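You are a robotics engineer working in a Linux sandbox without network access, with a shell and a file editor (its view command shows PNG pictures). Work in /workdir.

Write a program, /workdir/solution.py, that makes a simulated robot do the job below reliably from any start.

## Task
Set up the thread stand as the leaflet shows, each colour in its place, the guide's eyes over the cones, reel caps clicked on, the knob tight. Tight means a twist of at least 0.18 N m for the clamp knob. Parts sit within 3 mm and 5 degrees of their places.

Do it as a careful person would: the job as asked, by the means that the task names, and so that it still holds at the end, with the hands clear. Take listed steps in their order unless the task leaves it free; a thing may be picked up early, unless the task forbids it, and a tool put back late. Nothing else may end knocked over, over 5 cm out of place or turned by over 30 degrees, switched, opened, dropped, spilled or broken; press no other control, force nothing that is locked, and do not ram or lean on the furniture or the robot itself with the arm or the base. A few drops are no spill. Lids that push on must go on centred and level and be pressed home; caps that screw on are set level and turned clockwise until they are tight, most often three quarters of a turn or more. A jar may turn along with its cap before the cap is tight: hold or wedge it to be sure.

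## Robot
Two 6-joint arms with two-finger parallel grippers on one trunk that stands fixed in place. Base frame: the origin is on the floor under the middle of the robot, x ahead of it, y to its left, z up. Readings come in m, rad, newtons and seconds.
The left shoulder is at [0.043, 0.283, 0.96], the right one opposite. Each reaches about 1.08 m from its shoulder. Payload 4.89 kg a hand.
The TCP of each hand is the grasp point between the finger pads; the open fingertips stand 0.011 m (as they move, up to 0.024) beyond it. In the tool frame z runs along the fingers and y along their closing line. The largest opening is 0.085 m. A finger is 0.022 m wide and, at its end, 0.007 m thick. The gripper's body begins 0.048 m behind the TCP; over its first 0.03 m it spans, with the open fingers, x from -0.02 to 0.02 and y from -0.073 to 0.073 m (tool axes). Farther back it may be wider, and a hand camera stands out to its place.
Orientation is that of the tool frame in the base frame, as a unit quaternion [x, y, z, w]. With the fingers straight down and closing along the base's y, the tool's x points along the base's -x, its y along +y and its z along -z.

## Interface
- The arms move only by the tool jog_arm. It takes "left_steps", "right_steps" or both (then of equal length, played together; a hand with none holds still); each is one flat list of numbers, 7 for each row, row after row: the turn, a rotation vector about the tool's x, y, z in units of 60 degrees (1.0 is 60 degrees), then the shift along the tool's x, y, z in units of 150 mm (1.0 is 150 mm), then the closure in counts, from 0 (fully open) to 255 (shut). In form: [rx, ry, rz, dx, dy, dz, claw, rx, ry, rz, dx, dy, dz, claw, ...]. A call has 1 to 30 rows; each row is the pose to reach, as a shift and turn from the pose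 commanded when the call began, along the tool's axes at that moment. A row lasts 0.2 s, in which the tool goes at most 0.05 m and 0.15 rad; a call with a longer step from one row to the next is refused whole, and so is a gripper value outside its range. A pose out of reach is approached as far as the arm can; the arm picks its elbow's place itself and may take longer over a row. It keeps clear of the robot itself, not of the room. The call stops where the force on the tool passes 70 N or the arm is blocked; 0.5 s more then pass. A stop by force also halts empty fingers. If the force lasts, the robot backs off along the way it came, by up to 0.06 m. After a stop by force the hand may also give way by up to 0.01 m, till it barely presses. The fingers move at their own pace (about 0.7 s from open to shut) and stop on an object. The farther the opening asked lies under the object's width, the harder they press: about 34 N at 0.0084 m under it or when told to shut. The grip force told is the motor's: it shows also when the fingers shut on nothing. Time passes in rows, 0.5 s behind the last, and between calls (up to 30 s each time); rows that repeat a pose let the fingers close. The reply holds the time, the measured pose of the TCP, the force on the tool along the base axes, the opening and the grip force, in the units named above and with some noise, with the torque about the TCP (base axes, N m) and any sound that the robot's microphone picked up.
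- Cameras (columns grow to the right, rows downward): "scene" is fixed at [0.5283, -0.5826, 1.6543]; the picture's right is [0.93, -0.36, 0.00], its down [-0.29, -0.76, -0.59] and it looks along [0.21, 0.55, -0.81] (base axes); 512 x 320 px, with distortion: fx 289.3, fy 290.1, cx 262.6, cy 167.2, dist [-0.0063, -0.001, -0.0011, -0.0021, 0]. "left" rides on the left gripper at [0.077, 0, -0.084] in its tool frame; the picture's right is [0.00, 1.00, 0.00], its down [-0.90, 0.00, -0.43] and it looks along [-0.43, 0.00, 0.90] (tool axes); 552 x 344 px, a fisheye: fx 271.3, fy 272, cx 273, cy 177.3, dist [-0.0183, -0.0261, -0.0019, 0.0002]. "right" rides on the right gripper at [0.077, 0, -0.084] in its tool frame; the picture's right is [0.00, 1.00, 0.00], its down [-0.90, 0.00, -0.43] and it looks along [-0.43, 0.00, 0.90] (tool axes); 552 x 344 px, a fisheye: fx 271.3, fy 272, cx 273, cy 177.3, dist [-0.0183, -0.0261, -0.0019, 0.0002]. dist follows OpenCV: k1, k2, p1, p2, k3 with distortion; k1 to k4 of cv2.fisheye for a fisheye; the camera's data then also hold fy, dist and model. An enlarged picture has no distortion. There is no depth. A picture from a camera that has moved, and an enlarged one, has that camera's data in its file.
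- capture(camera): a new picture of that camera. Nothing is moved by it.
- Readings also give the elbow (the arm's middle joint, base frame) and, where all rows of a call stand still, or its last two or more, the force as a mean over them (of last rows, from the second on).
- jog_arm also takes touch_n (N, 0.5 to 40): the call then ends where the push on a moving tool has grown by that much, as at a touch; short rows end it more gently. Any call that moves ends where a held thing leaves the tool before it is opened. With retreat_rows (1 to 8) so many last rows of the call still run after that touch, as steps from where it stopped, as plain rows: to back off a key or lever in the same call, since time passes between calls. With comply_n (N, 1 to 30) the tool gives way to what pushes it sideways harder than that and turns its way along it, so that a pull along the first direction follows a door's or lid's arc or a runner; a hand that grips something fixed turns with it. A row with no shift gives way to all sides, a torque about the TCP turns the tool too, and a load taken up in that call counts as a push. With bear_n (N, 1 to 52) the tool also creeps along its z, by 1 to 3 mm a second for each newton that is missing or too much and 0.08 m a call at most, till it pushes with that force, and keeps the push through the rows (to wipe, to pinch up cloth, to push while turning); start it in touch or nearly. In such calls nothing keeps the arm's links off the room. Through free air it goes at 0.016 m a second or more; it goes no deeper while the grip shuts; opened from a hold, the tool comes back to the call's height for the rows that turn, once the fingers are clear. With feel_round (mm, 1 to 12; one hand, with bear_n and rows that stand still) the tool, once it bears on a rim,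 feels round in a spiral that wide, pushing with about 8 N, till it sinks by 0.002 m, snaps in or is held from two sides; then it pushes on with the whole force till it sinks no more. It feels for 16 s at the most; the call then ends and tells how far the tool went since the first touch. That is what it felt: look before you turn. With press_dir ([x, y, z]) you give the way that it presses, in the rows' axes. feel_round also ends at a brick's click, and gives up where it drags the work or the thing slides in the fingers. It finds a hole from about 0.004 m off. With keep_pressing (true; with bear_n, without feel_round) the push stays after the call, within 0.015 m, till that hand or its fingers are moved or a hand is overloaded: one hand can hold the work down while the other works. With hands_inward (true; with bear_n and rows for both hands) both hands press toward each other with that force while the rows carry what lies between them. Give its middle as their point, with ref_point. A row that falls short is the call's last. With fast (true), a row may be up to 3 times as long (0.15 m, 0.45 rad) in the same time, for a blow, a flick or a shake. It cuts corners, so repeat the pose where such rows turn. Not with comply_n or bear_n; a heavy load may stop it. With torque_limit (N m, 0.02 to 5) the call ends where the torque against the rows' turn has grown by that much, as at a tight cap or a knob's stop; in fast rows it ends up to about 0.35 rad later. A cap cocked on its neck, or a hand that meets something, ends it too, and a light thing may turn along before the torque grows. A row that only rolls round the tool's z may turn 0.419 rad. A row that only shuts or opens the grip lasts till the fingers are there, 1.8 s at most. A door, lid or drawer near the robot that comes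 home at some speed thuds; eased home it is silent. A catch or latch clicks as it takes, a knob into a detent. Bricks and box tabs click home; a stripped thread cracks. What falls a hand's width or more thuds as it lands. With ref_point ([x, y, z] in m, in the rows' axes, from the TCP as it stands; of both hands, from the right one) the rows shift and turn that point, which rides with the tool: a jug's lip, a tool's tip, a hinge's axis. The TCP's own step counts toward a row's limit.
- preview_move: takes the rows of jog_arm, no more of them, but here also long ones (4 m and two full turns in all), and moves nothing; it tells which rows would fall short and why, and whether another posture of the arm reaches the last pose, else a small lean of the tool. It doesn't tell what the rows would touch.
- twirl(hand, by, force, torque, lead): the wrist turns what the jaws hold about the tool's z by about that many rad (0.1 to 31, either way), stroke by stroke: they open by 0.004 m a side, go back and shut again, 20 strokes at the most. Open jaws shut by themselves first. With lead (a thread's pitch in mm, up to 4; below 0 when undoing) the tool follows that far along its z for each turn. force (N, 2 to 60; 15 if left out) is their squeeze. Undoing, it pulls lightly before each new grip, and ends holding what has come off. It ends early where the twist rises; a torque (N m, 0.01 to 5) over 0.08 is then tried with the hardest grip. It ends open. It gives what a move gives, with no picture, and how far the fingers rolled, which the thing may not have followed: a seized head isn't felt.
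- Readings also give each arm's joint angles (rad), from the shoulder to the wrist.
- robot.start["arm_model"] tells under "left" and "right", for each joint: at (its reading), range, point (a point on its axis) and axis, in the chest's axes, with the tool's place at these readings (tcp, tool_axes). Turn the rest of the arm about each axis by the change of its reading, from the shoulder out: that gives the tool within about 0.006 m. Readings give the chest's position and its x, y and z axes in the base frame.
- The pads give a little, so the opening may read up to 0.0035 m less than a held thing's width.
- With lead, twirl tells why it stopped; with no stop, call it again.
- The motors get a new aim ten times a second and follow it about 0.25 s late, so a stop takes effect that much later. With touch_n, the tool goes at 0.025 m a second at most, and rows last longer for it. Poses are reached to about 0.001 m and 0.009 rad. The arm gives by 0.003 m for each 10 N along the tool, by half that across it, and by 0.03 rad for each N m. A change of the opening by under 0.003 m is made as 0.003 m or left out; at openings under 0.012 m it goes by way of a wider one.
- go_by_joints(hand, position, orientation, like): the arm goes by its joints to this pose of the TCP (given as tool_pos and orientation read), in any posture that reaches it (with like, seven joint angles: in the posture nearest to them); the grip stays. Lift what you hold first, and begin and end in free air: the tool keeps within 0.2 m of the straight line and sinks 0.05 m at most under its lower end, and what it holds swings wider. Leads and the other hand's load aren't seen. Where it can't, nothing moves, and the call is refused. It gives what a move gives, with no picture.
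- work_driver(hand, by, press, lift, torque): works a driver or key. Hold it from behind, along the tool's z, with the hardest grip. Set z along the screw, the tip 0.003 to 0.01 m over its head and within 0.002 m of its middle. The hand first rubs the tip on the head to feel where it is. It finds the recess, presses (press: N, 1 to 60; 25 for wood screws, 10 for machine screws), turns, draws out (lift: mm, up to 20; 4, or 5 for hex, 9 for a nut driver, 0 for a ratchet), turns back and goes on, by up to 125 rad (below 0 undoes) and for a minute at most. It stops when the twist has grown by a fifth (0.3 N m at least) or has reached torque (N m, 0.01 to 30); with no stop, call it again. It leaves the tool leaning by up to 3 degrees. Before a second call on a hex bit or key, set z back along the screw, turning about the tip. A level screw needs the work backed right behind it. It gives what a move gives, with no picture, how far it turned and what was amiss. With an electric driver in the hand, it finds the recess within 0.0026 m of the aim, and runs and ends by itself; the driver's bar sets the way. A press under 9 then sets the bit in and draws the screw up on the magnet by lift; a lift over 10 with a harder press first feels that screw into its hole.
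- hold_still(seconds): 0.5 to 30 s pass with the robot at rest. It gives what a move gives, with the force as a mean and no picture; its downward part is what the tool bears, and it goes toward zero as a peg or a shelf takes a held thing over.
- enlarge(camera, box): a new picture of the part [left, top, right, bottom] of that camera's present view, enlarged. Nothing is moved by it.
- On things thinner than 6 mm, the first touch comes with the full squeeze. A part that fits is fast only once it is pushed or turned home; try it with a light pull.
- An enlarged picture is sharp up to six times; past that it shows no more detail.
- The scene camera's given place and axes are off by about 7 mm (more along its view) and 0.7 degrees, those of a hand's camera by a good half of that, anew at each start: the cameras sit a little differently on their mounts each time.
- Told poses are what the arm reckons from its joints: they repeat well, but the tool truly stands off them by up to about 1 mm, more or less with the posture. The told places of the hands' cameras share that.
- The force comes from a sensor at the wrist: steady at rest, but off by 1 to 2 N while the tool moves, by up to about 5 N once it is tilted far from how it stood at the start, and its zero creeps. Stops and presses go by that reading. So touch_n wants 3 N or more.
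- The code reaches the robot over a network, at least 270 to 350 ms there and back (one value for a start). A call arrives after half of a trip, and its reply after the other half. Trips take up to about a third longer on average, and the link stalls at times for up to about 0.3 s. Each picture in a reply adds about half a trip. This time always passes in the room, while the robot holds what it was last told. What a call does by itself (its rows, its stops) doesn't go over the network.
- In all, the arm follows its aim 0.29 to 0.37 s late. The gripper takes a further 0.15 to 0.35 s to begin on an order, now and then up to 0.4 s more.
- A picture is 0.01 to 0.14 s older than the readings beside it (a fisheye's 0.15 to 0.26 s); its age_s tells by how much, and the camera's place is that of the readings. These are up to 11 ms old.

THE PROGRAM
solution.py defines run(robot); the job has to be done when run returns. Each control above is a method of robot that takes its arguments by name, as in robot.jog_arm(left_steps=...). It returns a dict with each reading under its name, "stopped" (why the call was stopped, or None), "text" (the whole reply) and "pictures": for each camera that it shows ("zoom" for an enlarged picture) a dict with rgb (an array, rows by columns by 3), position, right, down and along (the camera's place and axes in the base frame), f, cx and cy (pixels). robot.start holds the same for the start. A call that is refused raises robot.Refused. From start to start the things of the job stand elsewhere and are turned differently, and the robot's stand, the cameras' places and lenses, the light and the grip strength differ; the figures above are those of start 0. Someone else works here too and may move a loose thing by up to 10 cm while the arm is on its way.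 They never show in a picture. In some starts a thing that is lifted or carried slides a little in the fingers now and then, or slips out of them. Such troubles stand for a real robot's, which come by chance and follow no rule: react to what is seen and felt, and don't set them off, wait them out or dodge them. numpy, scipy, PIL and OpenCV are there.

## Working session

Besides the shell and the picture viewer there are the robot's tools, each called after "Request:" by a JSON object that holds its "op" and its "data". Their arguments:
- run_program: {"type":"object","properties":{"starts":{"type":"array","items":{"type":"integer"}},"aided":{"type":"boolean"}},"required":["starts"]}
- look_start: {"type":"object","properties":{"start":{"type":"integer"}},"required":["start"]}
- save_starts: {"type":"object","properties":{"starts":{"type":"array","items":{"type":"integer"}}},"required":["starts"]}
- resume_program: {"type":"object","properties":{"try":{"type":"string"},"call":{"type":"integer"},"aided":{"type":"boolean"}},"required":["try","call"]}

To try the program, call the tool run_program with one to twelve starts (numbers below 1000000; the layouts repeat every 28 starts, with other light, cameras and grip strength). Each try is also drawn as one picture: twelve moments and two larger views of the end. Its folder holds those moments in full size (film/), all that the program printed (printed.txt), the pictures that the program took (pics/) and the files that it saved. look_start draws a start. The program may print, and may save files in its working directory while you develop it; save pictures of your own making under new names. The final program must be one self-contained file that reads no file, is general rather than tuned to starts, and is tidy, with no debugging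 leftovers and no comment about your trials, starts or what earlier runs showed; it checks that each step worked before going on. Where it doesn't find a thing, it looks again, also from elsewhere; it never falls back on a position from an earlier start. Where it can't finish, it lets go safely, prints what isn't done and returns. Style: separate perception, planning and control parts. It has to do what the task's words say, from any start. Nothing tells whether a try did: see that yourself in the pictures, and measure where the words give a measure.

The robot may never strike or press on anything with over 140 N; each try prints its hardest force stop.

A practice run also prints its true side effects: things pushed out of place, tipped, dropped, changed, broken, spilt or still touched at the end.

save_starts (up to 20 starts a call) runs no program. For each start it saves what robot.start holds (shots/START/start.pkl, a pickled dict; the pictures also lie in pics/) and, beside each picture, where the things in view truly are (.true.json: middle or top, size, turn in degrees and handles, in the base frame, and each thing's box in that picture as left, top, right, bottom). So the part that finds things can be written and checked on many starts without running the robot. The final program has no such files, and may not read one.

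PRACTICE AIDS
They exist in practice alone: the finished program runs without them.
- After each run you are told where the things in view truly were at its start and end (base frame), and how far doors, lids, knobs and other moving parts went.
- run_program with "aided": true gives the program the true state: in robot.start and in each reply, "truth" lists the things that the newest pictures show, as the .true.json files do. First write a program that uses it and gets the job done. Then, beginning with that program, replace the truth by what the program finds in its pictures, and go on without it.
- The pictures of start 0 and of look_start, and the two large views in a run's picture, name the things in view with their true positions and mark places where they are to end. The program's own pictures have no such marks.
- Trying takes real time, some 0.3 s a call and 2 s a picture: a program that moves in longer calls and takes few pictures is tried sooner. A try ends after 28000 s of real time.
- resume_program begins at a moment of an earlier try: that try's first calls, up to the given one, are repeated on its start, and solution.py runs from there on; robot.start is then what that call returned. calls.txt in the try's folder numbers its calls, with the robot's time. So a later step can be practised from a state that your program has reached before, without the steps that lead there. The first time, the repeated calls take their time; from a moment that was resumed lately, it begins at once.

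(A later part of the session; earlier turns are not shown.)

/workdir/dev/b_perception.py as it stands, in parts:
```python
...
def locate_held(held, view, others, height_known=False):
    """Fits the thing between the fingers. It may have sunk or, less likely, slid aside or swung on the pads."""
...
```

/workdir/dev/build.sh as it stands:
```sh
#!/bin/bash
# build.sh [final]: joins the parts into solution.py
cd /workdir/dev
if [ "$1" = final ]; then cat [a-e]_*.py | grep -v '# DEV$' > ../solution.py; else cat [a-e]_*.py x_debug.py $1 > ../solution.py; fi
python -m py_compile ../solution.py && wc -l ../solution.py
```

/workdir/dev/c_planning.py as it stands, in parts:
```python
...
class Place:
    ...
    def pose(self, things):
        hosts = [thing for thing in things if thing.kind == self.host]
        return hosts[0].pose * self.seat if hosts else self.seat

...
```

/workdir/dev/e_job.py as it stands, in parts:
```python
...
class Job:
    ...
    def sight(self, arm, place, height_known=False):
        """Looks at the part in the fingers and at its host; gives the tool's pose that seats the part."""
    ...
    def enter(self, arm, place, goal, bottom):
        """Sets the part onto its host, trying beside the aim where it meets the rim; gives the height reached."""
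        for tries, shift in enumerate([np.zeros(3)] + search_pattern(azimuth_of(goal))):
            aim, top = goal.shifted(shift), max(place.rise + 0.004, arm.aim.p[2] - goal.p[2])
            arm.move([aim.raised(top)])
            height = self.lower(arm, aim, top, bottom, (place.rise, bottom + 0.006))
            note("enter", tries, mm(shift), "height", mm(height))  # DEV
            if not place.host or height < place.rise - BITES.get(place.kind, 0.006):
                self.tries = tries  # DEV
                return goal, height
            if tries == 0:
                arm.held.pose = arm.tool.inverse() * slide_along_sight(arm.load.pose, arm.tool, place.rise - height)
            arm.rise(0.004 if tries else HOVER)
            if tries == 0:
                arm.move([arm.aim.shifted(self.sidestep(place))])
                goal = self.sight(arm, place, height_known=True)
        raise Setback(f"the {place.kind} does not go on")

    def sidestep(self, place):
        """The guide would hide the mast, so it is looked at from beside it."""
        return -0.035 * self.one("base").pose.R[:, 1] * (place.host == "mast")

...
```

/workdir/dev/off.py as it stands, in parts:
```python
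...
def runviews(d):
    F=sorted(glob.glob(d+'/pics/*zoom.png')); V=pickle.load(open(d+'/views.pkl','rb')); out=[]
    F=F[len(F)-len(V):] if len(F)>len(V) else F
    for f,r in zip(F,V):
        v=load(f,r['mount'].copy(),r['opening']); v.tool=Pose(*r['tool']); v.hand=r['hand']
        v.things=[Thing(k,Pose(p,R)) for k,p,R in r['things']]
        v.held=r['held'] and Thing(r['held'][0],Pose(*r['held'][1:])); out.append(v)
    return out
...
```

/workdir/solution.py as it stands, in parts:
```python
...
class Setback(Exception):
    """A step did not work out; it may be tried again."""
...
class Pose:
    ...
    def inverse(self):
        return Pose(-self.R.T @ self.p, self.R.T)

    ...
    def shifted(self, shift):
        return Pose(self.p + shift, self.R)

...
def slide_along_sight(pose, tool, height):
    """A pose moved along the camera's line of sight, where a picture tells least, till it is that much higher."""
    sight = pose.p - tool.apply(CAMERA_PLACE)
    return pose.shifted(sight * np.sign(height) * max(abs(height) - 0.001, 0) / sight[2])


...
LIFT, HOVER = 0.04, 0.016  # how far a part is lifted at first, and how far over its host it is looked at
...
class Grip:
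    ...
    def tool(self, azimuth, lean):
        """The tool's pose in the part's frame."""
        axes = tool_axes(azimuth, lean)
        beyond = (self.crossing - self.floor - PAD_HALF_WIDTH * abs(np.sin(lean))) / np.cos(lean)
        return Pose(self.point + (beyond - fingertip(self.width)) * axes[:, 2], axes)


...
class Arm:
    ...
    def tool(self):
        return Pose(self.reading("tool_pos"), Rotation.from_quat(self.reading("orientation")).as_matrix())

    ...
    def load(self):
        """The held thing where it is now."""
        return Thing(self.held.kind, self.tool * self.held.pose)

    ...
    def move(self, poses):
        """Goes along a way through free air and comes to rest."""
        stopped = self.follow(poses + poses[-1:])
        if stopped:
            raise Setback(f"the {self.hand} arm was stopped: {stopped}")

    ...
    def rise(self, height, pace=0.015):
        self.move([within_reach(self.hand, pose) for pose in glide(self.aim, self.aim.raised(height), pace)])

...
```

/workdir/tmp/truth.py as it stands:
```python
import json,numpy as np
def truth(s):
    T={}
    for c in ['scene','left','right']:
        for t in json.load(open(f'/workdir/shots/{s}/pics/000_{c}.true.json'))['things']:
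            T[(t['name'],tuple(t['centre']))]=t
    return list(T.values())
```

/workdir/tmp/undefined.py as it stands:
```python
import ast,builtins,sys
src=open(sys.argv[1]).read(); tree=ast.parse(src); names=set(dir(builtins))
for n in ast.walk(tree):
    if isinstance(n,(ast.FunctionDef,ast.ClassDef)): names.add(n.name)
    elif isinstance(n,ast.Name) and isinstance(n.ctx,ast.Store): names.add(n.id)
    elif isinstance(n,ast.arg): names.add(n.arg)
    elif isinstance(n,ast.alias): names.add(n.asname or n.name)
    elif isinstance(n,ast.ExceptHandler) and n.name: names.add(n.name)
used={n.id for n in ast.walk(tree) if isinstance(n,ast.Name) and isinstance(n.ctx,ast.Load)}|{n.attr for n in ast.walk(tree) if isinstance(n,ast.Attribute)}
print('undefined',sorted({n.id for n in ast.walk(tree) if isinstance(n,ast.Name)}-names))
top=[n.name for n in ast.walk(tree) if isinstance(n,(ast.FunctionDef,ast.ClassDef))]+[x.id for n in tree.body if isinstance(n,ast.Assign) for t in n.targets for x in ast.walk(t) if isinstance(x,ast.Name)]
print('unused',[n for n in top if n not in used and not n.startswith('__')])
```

```bash
cd /workdir; sed -n 330,520p dev/e_job.py; cat dev/x_debug.py dev/x_exp4.py tmp/sum.sh
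```

```text
        goal, height = self.enter(arm, place, goal, plan.drop or -0.007)
        first = height  # DEV
        if place.host and place.kind != "knob":
            self.press_home(arm, place, goal, height)
        self.info = "%s %s%d tries %d h %.1f>%.1f" % (place.kind, arm.hand[0], round(np.arcsin(-plan.take.R[2, 0]) / DEG), self.tries, 1000 * first, 1000 * (arm.tool.p[2] - goal.p[2]))  # DEV
        felt_home = arm.tool.p[2] - goal.p[2] < SEATED
        return self.let_go(arm, goal * arm.held.pose), felt_home

    def turn_over(self, arm):
        """Sets a part that had toppled down in its new way, and looks how it has settled."""
        goal = self.plan.place.seat * self.plan.put
        self.travel(arm, goal.raised(HOVER), OVER_PARTS)
        self.lower(arm, goal, HOVER, -0.002, (0,), 4.0)
        part = self.let_go(arm, arm.load.pose)
        self.things.remove(part)
        heading = np.arctan2(part.pose.R[1, 2], part.pose.R[0, 2])
        if not self.examine(part.kind, Pose(part.pose.apply(FALLEN[part.kind][1] * UP), yaw_turn(heading))):
            raise Setback(f"the {part.kind} has not stayed where it was set down")

    def check(self, arm, part, place, felt_home):
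        """Looks whether the part sits in its place; where it does not, notes where it is stuck."""
        view = arm.look()
        self.track("base", view)
        seat = Pose(place.pose(self.things).p, part.pose.R)
        fit = locate_seated(Thing(part.kind, seat), place.rise, view, [t for t in self.things if t is not part])
        off = seat.inverse() * fit.pose
        say(self.info, "| sup %.2f" % fit.support, mm(off.p), "tilt %.1f yaw %.1f" % (off.tilt / DEG, off.yaw / DEG))  # DEV
        highest = 0.01 if part.kind in ("knob", "mast") else SEATED + 0.002 * felt_home
        if (fit.support < least_support(part.kind) or np.linalg.norm(off.p[:2]) > 0.004 or off.p[2] > highest
                or off.tilt > 5 * DEG):
            part.pose = fit.pose
            raise Setback(f"the {part.kind} does not sit in its place")
        part.pose = fit.pose if part.kind == "guide" else place.pose(self.things)
        self.mounted.append(part)

    def fit_part(self, place):
        """One try at a step of the leaflet; the part may have to be stood up or brought nearer first."""
        for _ in range(MOST_MOVES):
            if not self.holding:
                plan = plan_step(place, self.loose, self.things, self.top)
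                if not plan:
                    raise Setback(f"there is no way to bring the {place.kind} to its place")
                note("==", place.kind, plan.hand, "cost %.1f" % plan.cost, plan.grip, plan.drop, plan.place.host)  # DEV
                self.take(plan)
            elif not self.plan.turning:
                self.plan = replan_put(self.plan, self.holding.held, place, self.things, self.top)
            arm = self.engage(self.plan.hand)
            if self.plan.turning:
                self.turn_over(arm)
                continue
            part, felt_home = self.put(arm)
            if self.plan.place is place:
                return self.check(arm, part, place, felt_home)
            say("staged", self.info)  # DEV
        raise Setback(f"the {place.kind} could not be brought to its place")

    # ---- The knob

    def inspect_knob(self, arm):
        """Looks at the top of the mast; gives the knob's height over the guide and the guide's turn on the base."""
        view, knob = arm.look(), self.one("knob")
        self.track("base", view)
        self.track("guide", view)
        seat = Pose(self.one("guide").pose.apply(GUIDE_TOP * UP))
        fit = locate_seated(Thing("knob", seat), 0.01, view, [t for t in self.things if t is not knob])
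        note("knob", show(fit, seat))  # DEV
        if fit.support < least_support("knob"):
            self.mounted.remove(knob)
            raise Setback("the knob is not on the mast")
        knob.pose = Pose([*(seat.p + fit.pose.p)[:2] / 2, seat.p[2]])
        say("knob height %.1f, guide askew %.1f" % (1000 * (fit.pose.p[2] - seat.p[2]), wrap(self.one("guide").pose.yaw - self.one("base").pose.yaw) / DEG))  # DEV
        return fit.pose.p[2] - seat.p[2], wrap(self.one("guide").pose.yaw - self.one("base").pose.yaw)

    def go_to_knob(self, place):
        """Brings the open hand over the knob; gives the arm and the strokes that it can make there."""
        if self.one("knob") not in self.mounted:
            self.fit_part(place)
        strokes = plan_strokes(self.one("knob"), self.things)
        if not strokes:
            raise Setback("there is no way to turn the knob")
        arm = self.engage(strokes.hand)
        arm.set_opening(KNOB_GRIP.to_take)
        self.travel(arm, (Pose(self.one("knob").pose.p) * strokes.tool).raised(LIFT), OVER_PARTS)
        return arm, strokes

    def straddle_knob(self, arm, strokes):
        """Lowers the open fingers round the knob; gives its axis and the tool's pose."""
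        axis = self.one("knob").pose.p
        start = Pose(axis) * strokes.tool
        arm.move([start.raised(0.026)])
        arm.approach(start)
        return axis, start

    def tighten(self, place):
        """Screws the knob down stroke by stroke; once it binds, it is wrenched tight."""
        arm, strokes = self.go_to_knob(place)
        binding = self.inspect_knob(arm)[0] < 0.0015
        axis, start = self.straddle_knob(arm, strokes)
        turned = 0.0
        while not (binding and arm.wrench(axis, -20 * DEG, TIGHT)):
            if not binding:
                arm.grip(0)
            if abs(arm.opening - KNOB_GRIP.width) > 0.004 or turned > MOST_TURNS * 2 * np.pi:
                arm.grip(KNOB_GRIP.to_take)
                raise Setback("the knob does not get tight")
            binding = not binding and bool(arm.swing(axis, -strokes.sweep, 0.13, torque_limit=0.6 * TIGHT))
            swept = wrap(azimuth_of(start) - azimuth_of(arm.tool))
            turned += swept
            note("stroke %.0f" % (swept / DEG), binding)  # DEV
            arm.grip(KNOB_GRIP.width + 0.012)
            arm.swing(axis, swept, 0.135)
            arm.follow([start])
        say("tight after %.2f turns" % (turned / 2 / np.pi))  # DEV
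        arm.grip(KNOB_GRIP.to_take)
        arm.rise(LIFT)
        if self.inspect_knob(arm)[0] > 0.0035:
            raise Setback("the knob is not down on the guide")

    def straighten(self, place):
        """Tightening turns the guide as far as the mast has play; the mast is turned back, with little torque."""
        arm, strokes = self.go_to_knob(place)
        for _ in range(4):
            askew = self.inspect_knob(arm)[1]
            if abs(askew) < 1.5 * DEG:
                return
            axis, start = self.straddle_knob(arm, strokes)
            arm.wrench(axis, -askew, 0.25 * TIGHT)
            arm.grip(KNOB_GRIP.to_take)
            arm.move([start.raised(LIFT)])
        if abs(self.inspect_knob(arm)[1]) > 4 * DEG:
            raise Setback("the guide stands askew")

    # ---- The whole

    def persist(self, action, place):
        """Does a step; after a setback it frees the hand, looks over the table and tries again."""
        for attempt in range(ATTEMPTS):
            self.wary = attempt == 0
            try:
                if attempt:
                    self.back_off()
                    self.look_round(place.kind)
                return action(place)
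            except Setback as setback:
                print(f"{place.kind}: {setback}")
                note("SETBACK", setback)  # DEV
        raise Failure(f"the {place.kind} could not be fitted")

    def back_off(self):
        arm = self.arms[self.busy]
        self.still_holds(arm)
        arm.aim = arm.tool
        arm.follow([within_reach(arm.hand, pose) for pose in glide(arm.aim, arm.aim.raised(LIFT), 0.01)])

    def withdraw(self):
        """Sets down what a hand still holds, and takes the hands away."""
        for arm in sorted(self.arms.values(), key=lambda arm: arm.hand != self.busy):
            if self.still_holds(arm) and self.plan.turning:
                self.turn_over(self.engage(arm.hand))
            elif arm.held:
                self.wary = False
                self.plan = replan_put(self.plan, arm.held, None, self.things, self.top)
                self.put(self.engage(arm.hand))
        if self.busy:
            self.park(self.arms[self.busy])


def run(robot):
    job = Job(robot)
    to_do = ["find the kit"]
    try:
        places = job.survey()
        steps = [(f"fit the {place.kind}", job.fit_part, place) for place in places]
        steps += [("tighten the knob", job.tighten, places[-1]), ("straighten the guide", job.straighten, places[-1])]
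        to_do = [name for name, _, _ in steps]
        for _, action, place in steps:
            job.persist(action, place)
            to_do.pop(0)
    except (Setback, Failure, robot.Refused) as reason:
        print(f"Stopped: {reason}. Not done: {', '.join(to_do)}.")
    try:
        job.withdraw()
    except (Setback, robot.Refused) as reason:
        print(f"The hands could not be taken away: {reason}.")
    if not to_do:
        print("The thread stand is set up.")


import pickle, time
np.set_printoptions(precision=4, suppress=True, linewidth=250)
LOG = open("log.txt", "w")
VIEWS = []
def note(*a):
    print(*a, file=LOG, flush=True)
def say(*a):
    note('SAY', *a)
def keep_view(arm, view):
    VIEWS.append(dict(hand=arm.hand, tool=(view.tool.p, view.tool.R), opening=view.opening, mount=arm.mount.copy(), told=view.told.p,
                      held=arm.held and (arm.held.kind, arm.held.pose.p, arm.held.pose.R),
                      things=[(t.kind, t.pose.p, t.pose.R) for t in JOB[0].things]))
    note("  view", len(VIEWS) - 1, "t", arm.reply.get("t"))
    pickle.dump(VIEWS, open("views.pkl", "wb"))
JOB = []
def mm(v): return np.round(1000 * np.asarray(v), 1)
def show(fit, ref):
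    d = ref.inverse() * fit.pose
    return "sup %.2f n %d shift %s turn %s" % (fit.support, fit.count, mm(fit.pose.p - ref.p), np.round(turn_vector(fit.pose.R @ ref.R.T) / DEG, 1))


_follow, _take, _survey = Arm.follow, Job.take, Job.survey
DROP = {"kinds": None, "rows": None, "rng": None}
TRUTHS = []
def survey(self):
    places = _survey(self)
    seed = int(1e4 * abs(self.one("base").pose.p[0])) + SEED
    rng = DROP["rng"] = np.random.default_rng(seed)
    DROP["kinds"] = list(rng.choice(KINDS, COUNT, replace=False))
    say("will drop", [str(k) for k in DROP["kinds"]])
    return places
def take(self, plan):
    _take(self, plan)
    if plan.part.kind in DROP["kinds"] and not plan.part.toppled:
        DROP["kinds"].remove(plan.part.kind)
        DROP["rows"] = DROP["rng"].uniform(0.05, 0.8)
def follow(self, poses, free=True, **options):
    if self.held and DROP["rows"] is not None and len(poses) > 5:
        share, DROP["rows"] = DROP["rows"], None
        _follow(self, poses[:max(1, int(share * len(poses)))], free)
        say("DROP", self.held.kind, "share %.2f" % share, self.load.pose.p)
        self.set_opening(self.opening + 0.012); _follow(self, [self.aim] * 3, False)
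        self.set_opening(0); _follow(self, [self.aim], False)
        r = self.robot.capture(camera="scene"); T = r.get("truth") or []
        if isinstance(T, dict): T = T.get("things", T)
        TRUTHS.append((self.held.kind, len(VIEWS), T)); pickle.dump(TRUTHS, open("truths.pkl", "wb"))
        for t in T:
            if t.get("tilt", 0) > 8: say("   lies:", t["name"], t["centre"], t["tilt"])
        return "the held thing left the tool"
    return _follow(self, poses, free, **options)
Arm.follow, Job.take, Job.survey = follow, take, survey
KINDS = ["mast", "holder", "red cone", "blue cone", "green reel", "cap", "cushion", "guide", "knob"]
COUNT, SEED = 4, 0
#!/bin/bash
for d in "$@"; do echo "== $d"; grep "SAY\|SETBACK" $d/log.txt | sed 's/^SAY //' | cut -c1-110 | grep -v "tries 0 h -\?[012]\.[0-9]>\|^calibrated 0.[89]\|^cap.*tries 0\|^knob.*tries 0\|^tight after 6.[01]"; done
```

```bash
cd /workdir; dev/build.sh x && true; dev/build.sh; python tmp/undefined.py solution.py; cat tmp/t26.py; cat tmp/t43.py; cat dev/off.py
```

```text
2214 ../solution.py
2214 ../solution.py
undefined []
unused ['run']
# held fits with simulated slides
exec(open('/workdir/dev/off.py').read())
if len(sys.argv)>1: exec(open(sys.argv[1]).read())
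from collections import defaultdict
R=defaultdict(lambda:defaultdict(list))
CASES={'none':(0,0,0),'d3':(0,3,0),'d7':(0,7,0),'x+3':(3,0,0),'x-3':(-3,1,0),'s+6':(0,2,6),'s-6':(0,2,-6)}
for d in sorted(glob.glob('/workdir/runs/01[57]_start*')):
    V=runviews(d)
    for i,view in enumerate(V):
        if not view.held or (i and V[i-1].held) or (d.endswith('37') and i==70): continue
        pads = Pose(view.tool.apply([0, 0, 0.015]), yaw_turn(azimuth_of(view.tool)) @ turn([np.pi / 2, 0, 0]))
        true=view.tool*view.held.pose
        for name,(x,dn,sw) in CASES.items():
            prior=true.nudged([-x/1e3,dn/1e3,0,0,0,-sw*DEG],pads)
            f=locate_held(Thing(view.held.kind,view.tool.inverse()*prior),view,view.things)
            P=f.pose if f.support>.45 else prior
            e=1e3*pads.R.T@(P.p-true.p); R[view.held.kind.split()[-1]][name].append((abs(e[0]),abs(e[1]),abs(turn_vector(pads.R.T@P.R@true.R.T@pads.R)[2])/DEG))
for k in R:
    print('%-8s'%k,' | '.join('%s %.1f/%.1f z%.1f a%.1f'%(n,np.median(np.array(v)[:,0]),np.array(v)[:,0].max(),np.array(v)[:,1].max(),np.array(v)[:,2].max()) for n,v in R[k].items()))
exec(open('/workdir/dev/off.py').read())
S=[]
for d in sorted(glob.glob('/workdir/runs/019_*')+glob.glob('/workdir/runs/020_*')):
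    for i,v in enumerate(runviews(d)[:16]):
        if v.held and v.held.kind=='mast' and not (d.endswith('103') and i!=7): S.append((d[-7:],i,v))
base=SHAPES['mast'][:3]
for r,z in ((0,0),(0.002,0.2045),(0.002,0.2055),(0.0023,0.205),(0.002,0.2065)):
    SHAPES['mast']=base+([Round(r,(z-0.0005,z),'t')] if r else [])
    print(r,z,end=': ')
    for d,i,v in S:
        pads=Pose(v.tool.apply([0,0,0.015]),yaw_turn(azimuth_of(v.tool))@turn([np.pi/2,0,0])); ex=v.tool*v.held.pose
        F=[fit_pose(Thing('mast',ex.nudged([0,-s,0,0,0,0],pads)),[v],v.things,[.0004,.0015,.0005,.006,.006,.004],0,(0.,),pads,0) for s in np.arange(0,0.033,0.0025)]
        true=0.027 if d.endswith('103') else 0
        near=[f for f in F if abs(ex.p[2]-f.pose.p[2]-true)<0.002]; far=[f for f in F if abs(ex.p[2]-f.pose.p[2]-true)>0.004]
        a=max(near,key=lambda f:f.support); b=max(far,key=lambda f:f.support)
        print('%s%.2f(%.1f)/%.2f'%('*'*(true>0),a.support,1000*(ex.p[2]-a.pose.p[2]),b.support),end=' ')
    print()
"""offline helpers"""
import sys,glob,json,re,time,pickle
sys.path.insert(0,'/workdir/tmp')
from truth import truth
for f in sorted(glob.glob('/workdir/dev/[a-e]_*.py')): exec(compile(open(f).read(),f,'exec'))
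np.set_printoptions(precision=4,suppress=True,linewidth=170)
CAM_R=np.array([[0,1,0],[-0.9029,0,-0.4299],[-0.4299,0,0.9029]]).T
def load(f,mount=None,opening=0.085):
    j=json.load(open(f[:-4]+'.json')); j['rgb']=cv2.imread(f)[:,:,::-1]
    v=View(j,None,opening,np.zeros(6) if mount is None else mount); v.tool=v.told*Pose(CAMERA_PLACE,CAM_R).inverse(); v.name=f
    return v
NAMES={'thread stand base':'base','cone holder':'holder','red overlock cone':'red cone','yellow overlock cone':'yellow cone','blue overlock cone':'blue cone','green cotton reel':'green reel','purple cotton reel':'purple reel','pin cushion':'cushion','guide mast':'mast','thread guide':'guide','reel cap':'cap','clamp knob':'knob'}
def true_things(s):
    out=[]
    for t in truth(s%28):
        if t['name'] not in NAMES: continue
        k=NAMES[t['name']]; P=Pose([*t['centre'][:2],t['foot_top_z'][0]],yaw_turn(t['yaw']*DEG))
        if k=='guide': P=P*Pose([0,0.0235,0])
        out.append(Thing(k,P))
        if k=='mast': out.append(Thing('block',P.raised(-0.006)))
    return out
def draw(view,things,others=None,scale=2,crop=None):
    im=(view.rgb[:,:,::-1]*255).astype(np.uint8).copy()
    im[view.open_to_view()<0.5,0]=90
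    im=cv2.resize(im,None,fx=scale,fy=scale,interpolation=cv2.INTER_CUBIC)
    for t in things:
        e=EdgeSet.of_thing(view,t,[o for o in (others if others is not None else things) if o is not t])
        if not len(e): continue
        e.match(t.pose,2.5); ok=(e.found>0.5)&(np.abs(e.misfit(t.pose))<1.5)
        for u,o in zip(e.projected(t.pose)[0],ok):
            cv2.circle(im,tuple(np.round(((u+0.5)*scale-0.5)*8).astype(int)),int(5*scale),(0,255,0) if o else (0,0,255),-1,cv2.LINE_AA,3)
    return im
def sheet(ims,cols,f='/workdir/tmp/g.png'):
    ims=list(ims)
    while len(ims)%cols: ims.append(ims[0]*0)
    cv2.imwrite(f,np.vstack([np.hstack(ims[i:i+cols]) for i in range(0,len(ims),cols)]))
def survey_views(d):
    F=sorted(glob.glob(d+'/pics/*zoom.png')); m={h:np.zeros(6) for h in HANDS}
    return [load(f,m['right' if i in(1,3) else 'left']) for i,f in enumerate(F)],m

def calviews(d):
    s=int(d.split('start')[1]); vs,m=survey_views(d); M,p,R=pickle.load(open(f'/workdir/tmp/cal{s}.pkl','rb'))
    for h in HANDS: m[h][:]=M[h]
    return s,vs
def layout(s):
    T=true_things(s); L=pickle.load(open('/workdir/tmp/leaflets.pkl','rb'))
    T.append(Thing('leaflet',Pose(*L[s]) if s in L else Pose([1.04,0.03,0.742],yaw_turn(-np.pi/2)@turn([np.pi/3,0,0]))))
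    return T
def runviews(d):
    F=sorted(glob.glob(d+'/pics/*zoom.png')); V=pickle.load(open(d+'/views.pkl','rb')); out=[]
    F=F[len(F)-len(V):] if len(F)>len(V) else F
    for f,r in zip(F,V):
        v=load(f,r['mount'].copy(),r['opening']); v.tool=Pose(*r['tool']); v.hand=r['hand']
        v.things=[Thing(k,Pose(p,R)) for k,p,R in r['things']]
        v.held=r['held'] and Thing(r['held'][0],Pose(*r['held'][1:])); out.append(v)
    return out
def note(*a): pass
def say(*a): passcat: x: No such file or directory
```

```bash
cd /workdir; (time python tmp/t26.py) 2>&1 | tail -20 & 
cat > tmp/t44.py <<'E'
exec(open('/workdir/dev/off.py').read())
for d in sorted(glob.glob('/workdir/runs/019_*')+glob.glob('/workdir/runs/020_*')):
    for i,v in enumerate(runviews(d)[:16]):
        if v.held and v.held.kind=='mast':
            f=locate_held(v.held,v,v.things); ex=v.tool*v.held.pose
            print(d[-8:],i,'%.2f'%f.support,f.count,np.round(1000*(f.pose.p-ex.p),1))
E
python tmp/t44.py; wait
```

```text
_start61 7 0.86 83 [ 0.2 -0.3  0.5]
_start66 7 0.88 73 [-0.2 -0.1  0.3]
_start70 7 0.94 64 [-1.3 -0.4  0. ]
_start73 11 0.85 80 [-0.1  0.1  0.4]
_start80 7 0.95 73 [-0.1 -0.4  0.1]
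_start96 7 0.92 56 [ 0.2 -0.2  0.1]
start100 7 0.95 82 [ 0.8 -0.2  0.4]
start103 7 0.92 64 [  0.3  -0.  -27.9]
start103 8 1.00 81 [  0.4   0.5 -20.2]
start103 9 0.99 83 [  0.2   1.1 -20.4]
start103 12 0.97 68 [ -0.4   0.4 -18.7]
start103 13 0.88 81 [-0.6  0.1 -1.1]
start106 7 0.85 90 [0.1 0.1 0.1]
start109 7 0.90 70 [-0.2  0.1 -0.6]
start113 7 0.98 81 [ 1.3 -0.2  0.4]
start117 7 0.92 84 [0.4 0.1 0.4]
mast     none 0.3/2.2 z0.5 a0.2 | d3 0.4/1.5 z2.8 a0.4 | d7 0.2/1.5 z7.0 a0.4 | x+3 5.3/6.6 z1.4 a1.4 | x-3 0.4/1.8 z0.9 a0.8 | s+6 0.8/16.7 z2.5 a6.1 | s-6 0.8/5.2 z3.3 a2.0
holder   none 0.5/1.3 z0.6 a0.6 | d3 0.7/2.1 z2.8 a0.5 | d7 0.3/1.3 z6.9 a1.4 | x+3 0.7/1.8 z1.0 a0.5 | x-3 0.5/1.1 z4.7 a1.8 | s+6 0.7/1.3 z2.2 a1.0 | s-6 0.7/2.0 z2.1 a1.0
cone     none 0.4/0.7 z0.7 a0.3 | d3 0.2/0.9 z2.1 a0.6 | d7 0.3/0.6 z1.2 a0.2 | x+3 0.3/0.7 z1.1 a0.6 | x-3 0.5/1.8 z3.7 a0.6 | s+6 0.4/0.9 z1.3 a0.4 | s-6 0.4/0.9 z1.2 a0.5
reel     none 0.4/1.3 z0.4 a0.4 | d3 0.9/1.6 z1.9 a0.5 | d7 0.3/0.8 z0.6 a0.3 | x+3 0.7/1.7 z0.8 a0.4 | x-3 1.3/1.7 z2.5 a0.5 | s+6 0.5/1.6 z0.6 a0.5 | s-6 0.5/1.6 z0.6 a0.5
cap      none 0.2/0.5 z0.3 a0.1 | d3 1.3/1.9 z3.0 a0.1 | d7 0.1/0.2 z1.7 a0.0 | x+3 1.0/2.7 z1.6 a0.2 | x-3 2.7/3.2 z4.9 a0.1 | s+6 1.9/3.2 z1.9 a6.1 | s-6 0.9/2.1 z2.2 a6.1
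cushion  none 0.3/0.7 z1.0 a0.1 | d3 0.5/1.6 z2.4 a0.3 | d7 0.3/0.3 z1.5 a0.1 | x+3 1.0/1.4 z2.0 a0.1 | x-3 0.5/2.9 z4.8 a0.1 | s+6 1.0/2.3 z2.0 a5.9 | s-6 1.2/1.9 z2.1 a6.0
guide    none 0.3/0.9 z0.6 a0.2 | d3 0.3/0.8 z1.0 a0.1 | d7 0.2/0.7 z0.6 a0.2 | x+3 0.6/2.7 z0.3 a0.3 | x-3 0.5/3.2 z1.8 a0.3 | s+6 0.2/0.9 z0.7 a0.3 | s-6 0.1/0.9 z0.7 a0.4
knob     none 0.1/0.5 z0.4 a0.2 | d3 0.1/1.9 z1.8 a0.1 | d7 0.1/0.2 z0.8 a0.1 | x+3 1.2/1.6 z0.7 a0.2 | x-3 0.4/2.5 z2.2 a0.1 | s+6 0.6/2.9 z1.3 a5.8 | s-6 0.6/1.0 z1.0 a1.6

real	1m54.124s
user	1m52.266s
sys	0m0.961s
```

```bash
cd /workdir; python - <<'E'
p='dev/e_job.py'; s=open(p).read()
old='''            if tries == 0:
                arm.held.pose = arm.tool.inverse() * slide_along_sight(arm.load.pose, arm.tool, place.rise - height)
            arm.rise(0.004 if tries else HOVER)
            if tries == 0:
                arm.move([arm.aim.shifted(self.sidestep(place))])
                goal = self.sight(arm, place, height_known=True)
        raise Setback(f"the {place.kind} does not go on")
'''
new='''            if tries:
                arm.rise(0.004)
            else:
                goal = self.sight_again(arm, place, place.rise - height)
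        raise Setback(f"the {place.kind} does not go on")

    def sight_again(self, arm, place, higher):
        """The part has met its host's top, which tells that it is so much higher in the fingers than was thought."""
        arm.held.pose = arm.tool.inverse() * slide_along_sight(arm.load.pose, arm.tool, higher)
        arm.rise(HOVER)
        arm.move([arm.aim.shifted(self.sidestep(place))])
        return self.sight(arm, place, height_known=True)
'''
assert old in s
open(p,'w').write(s.replace(old,new))
E
dev/build.sh; python tmp/undefined.py solution.py
```

```text
2219 ../solution.py
undefined []
unused ['run']
```

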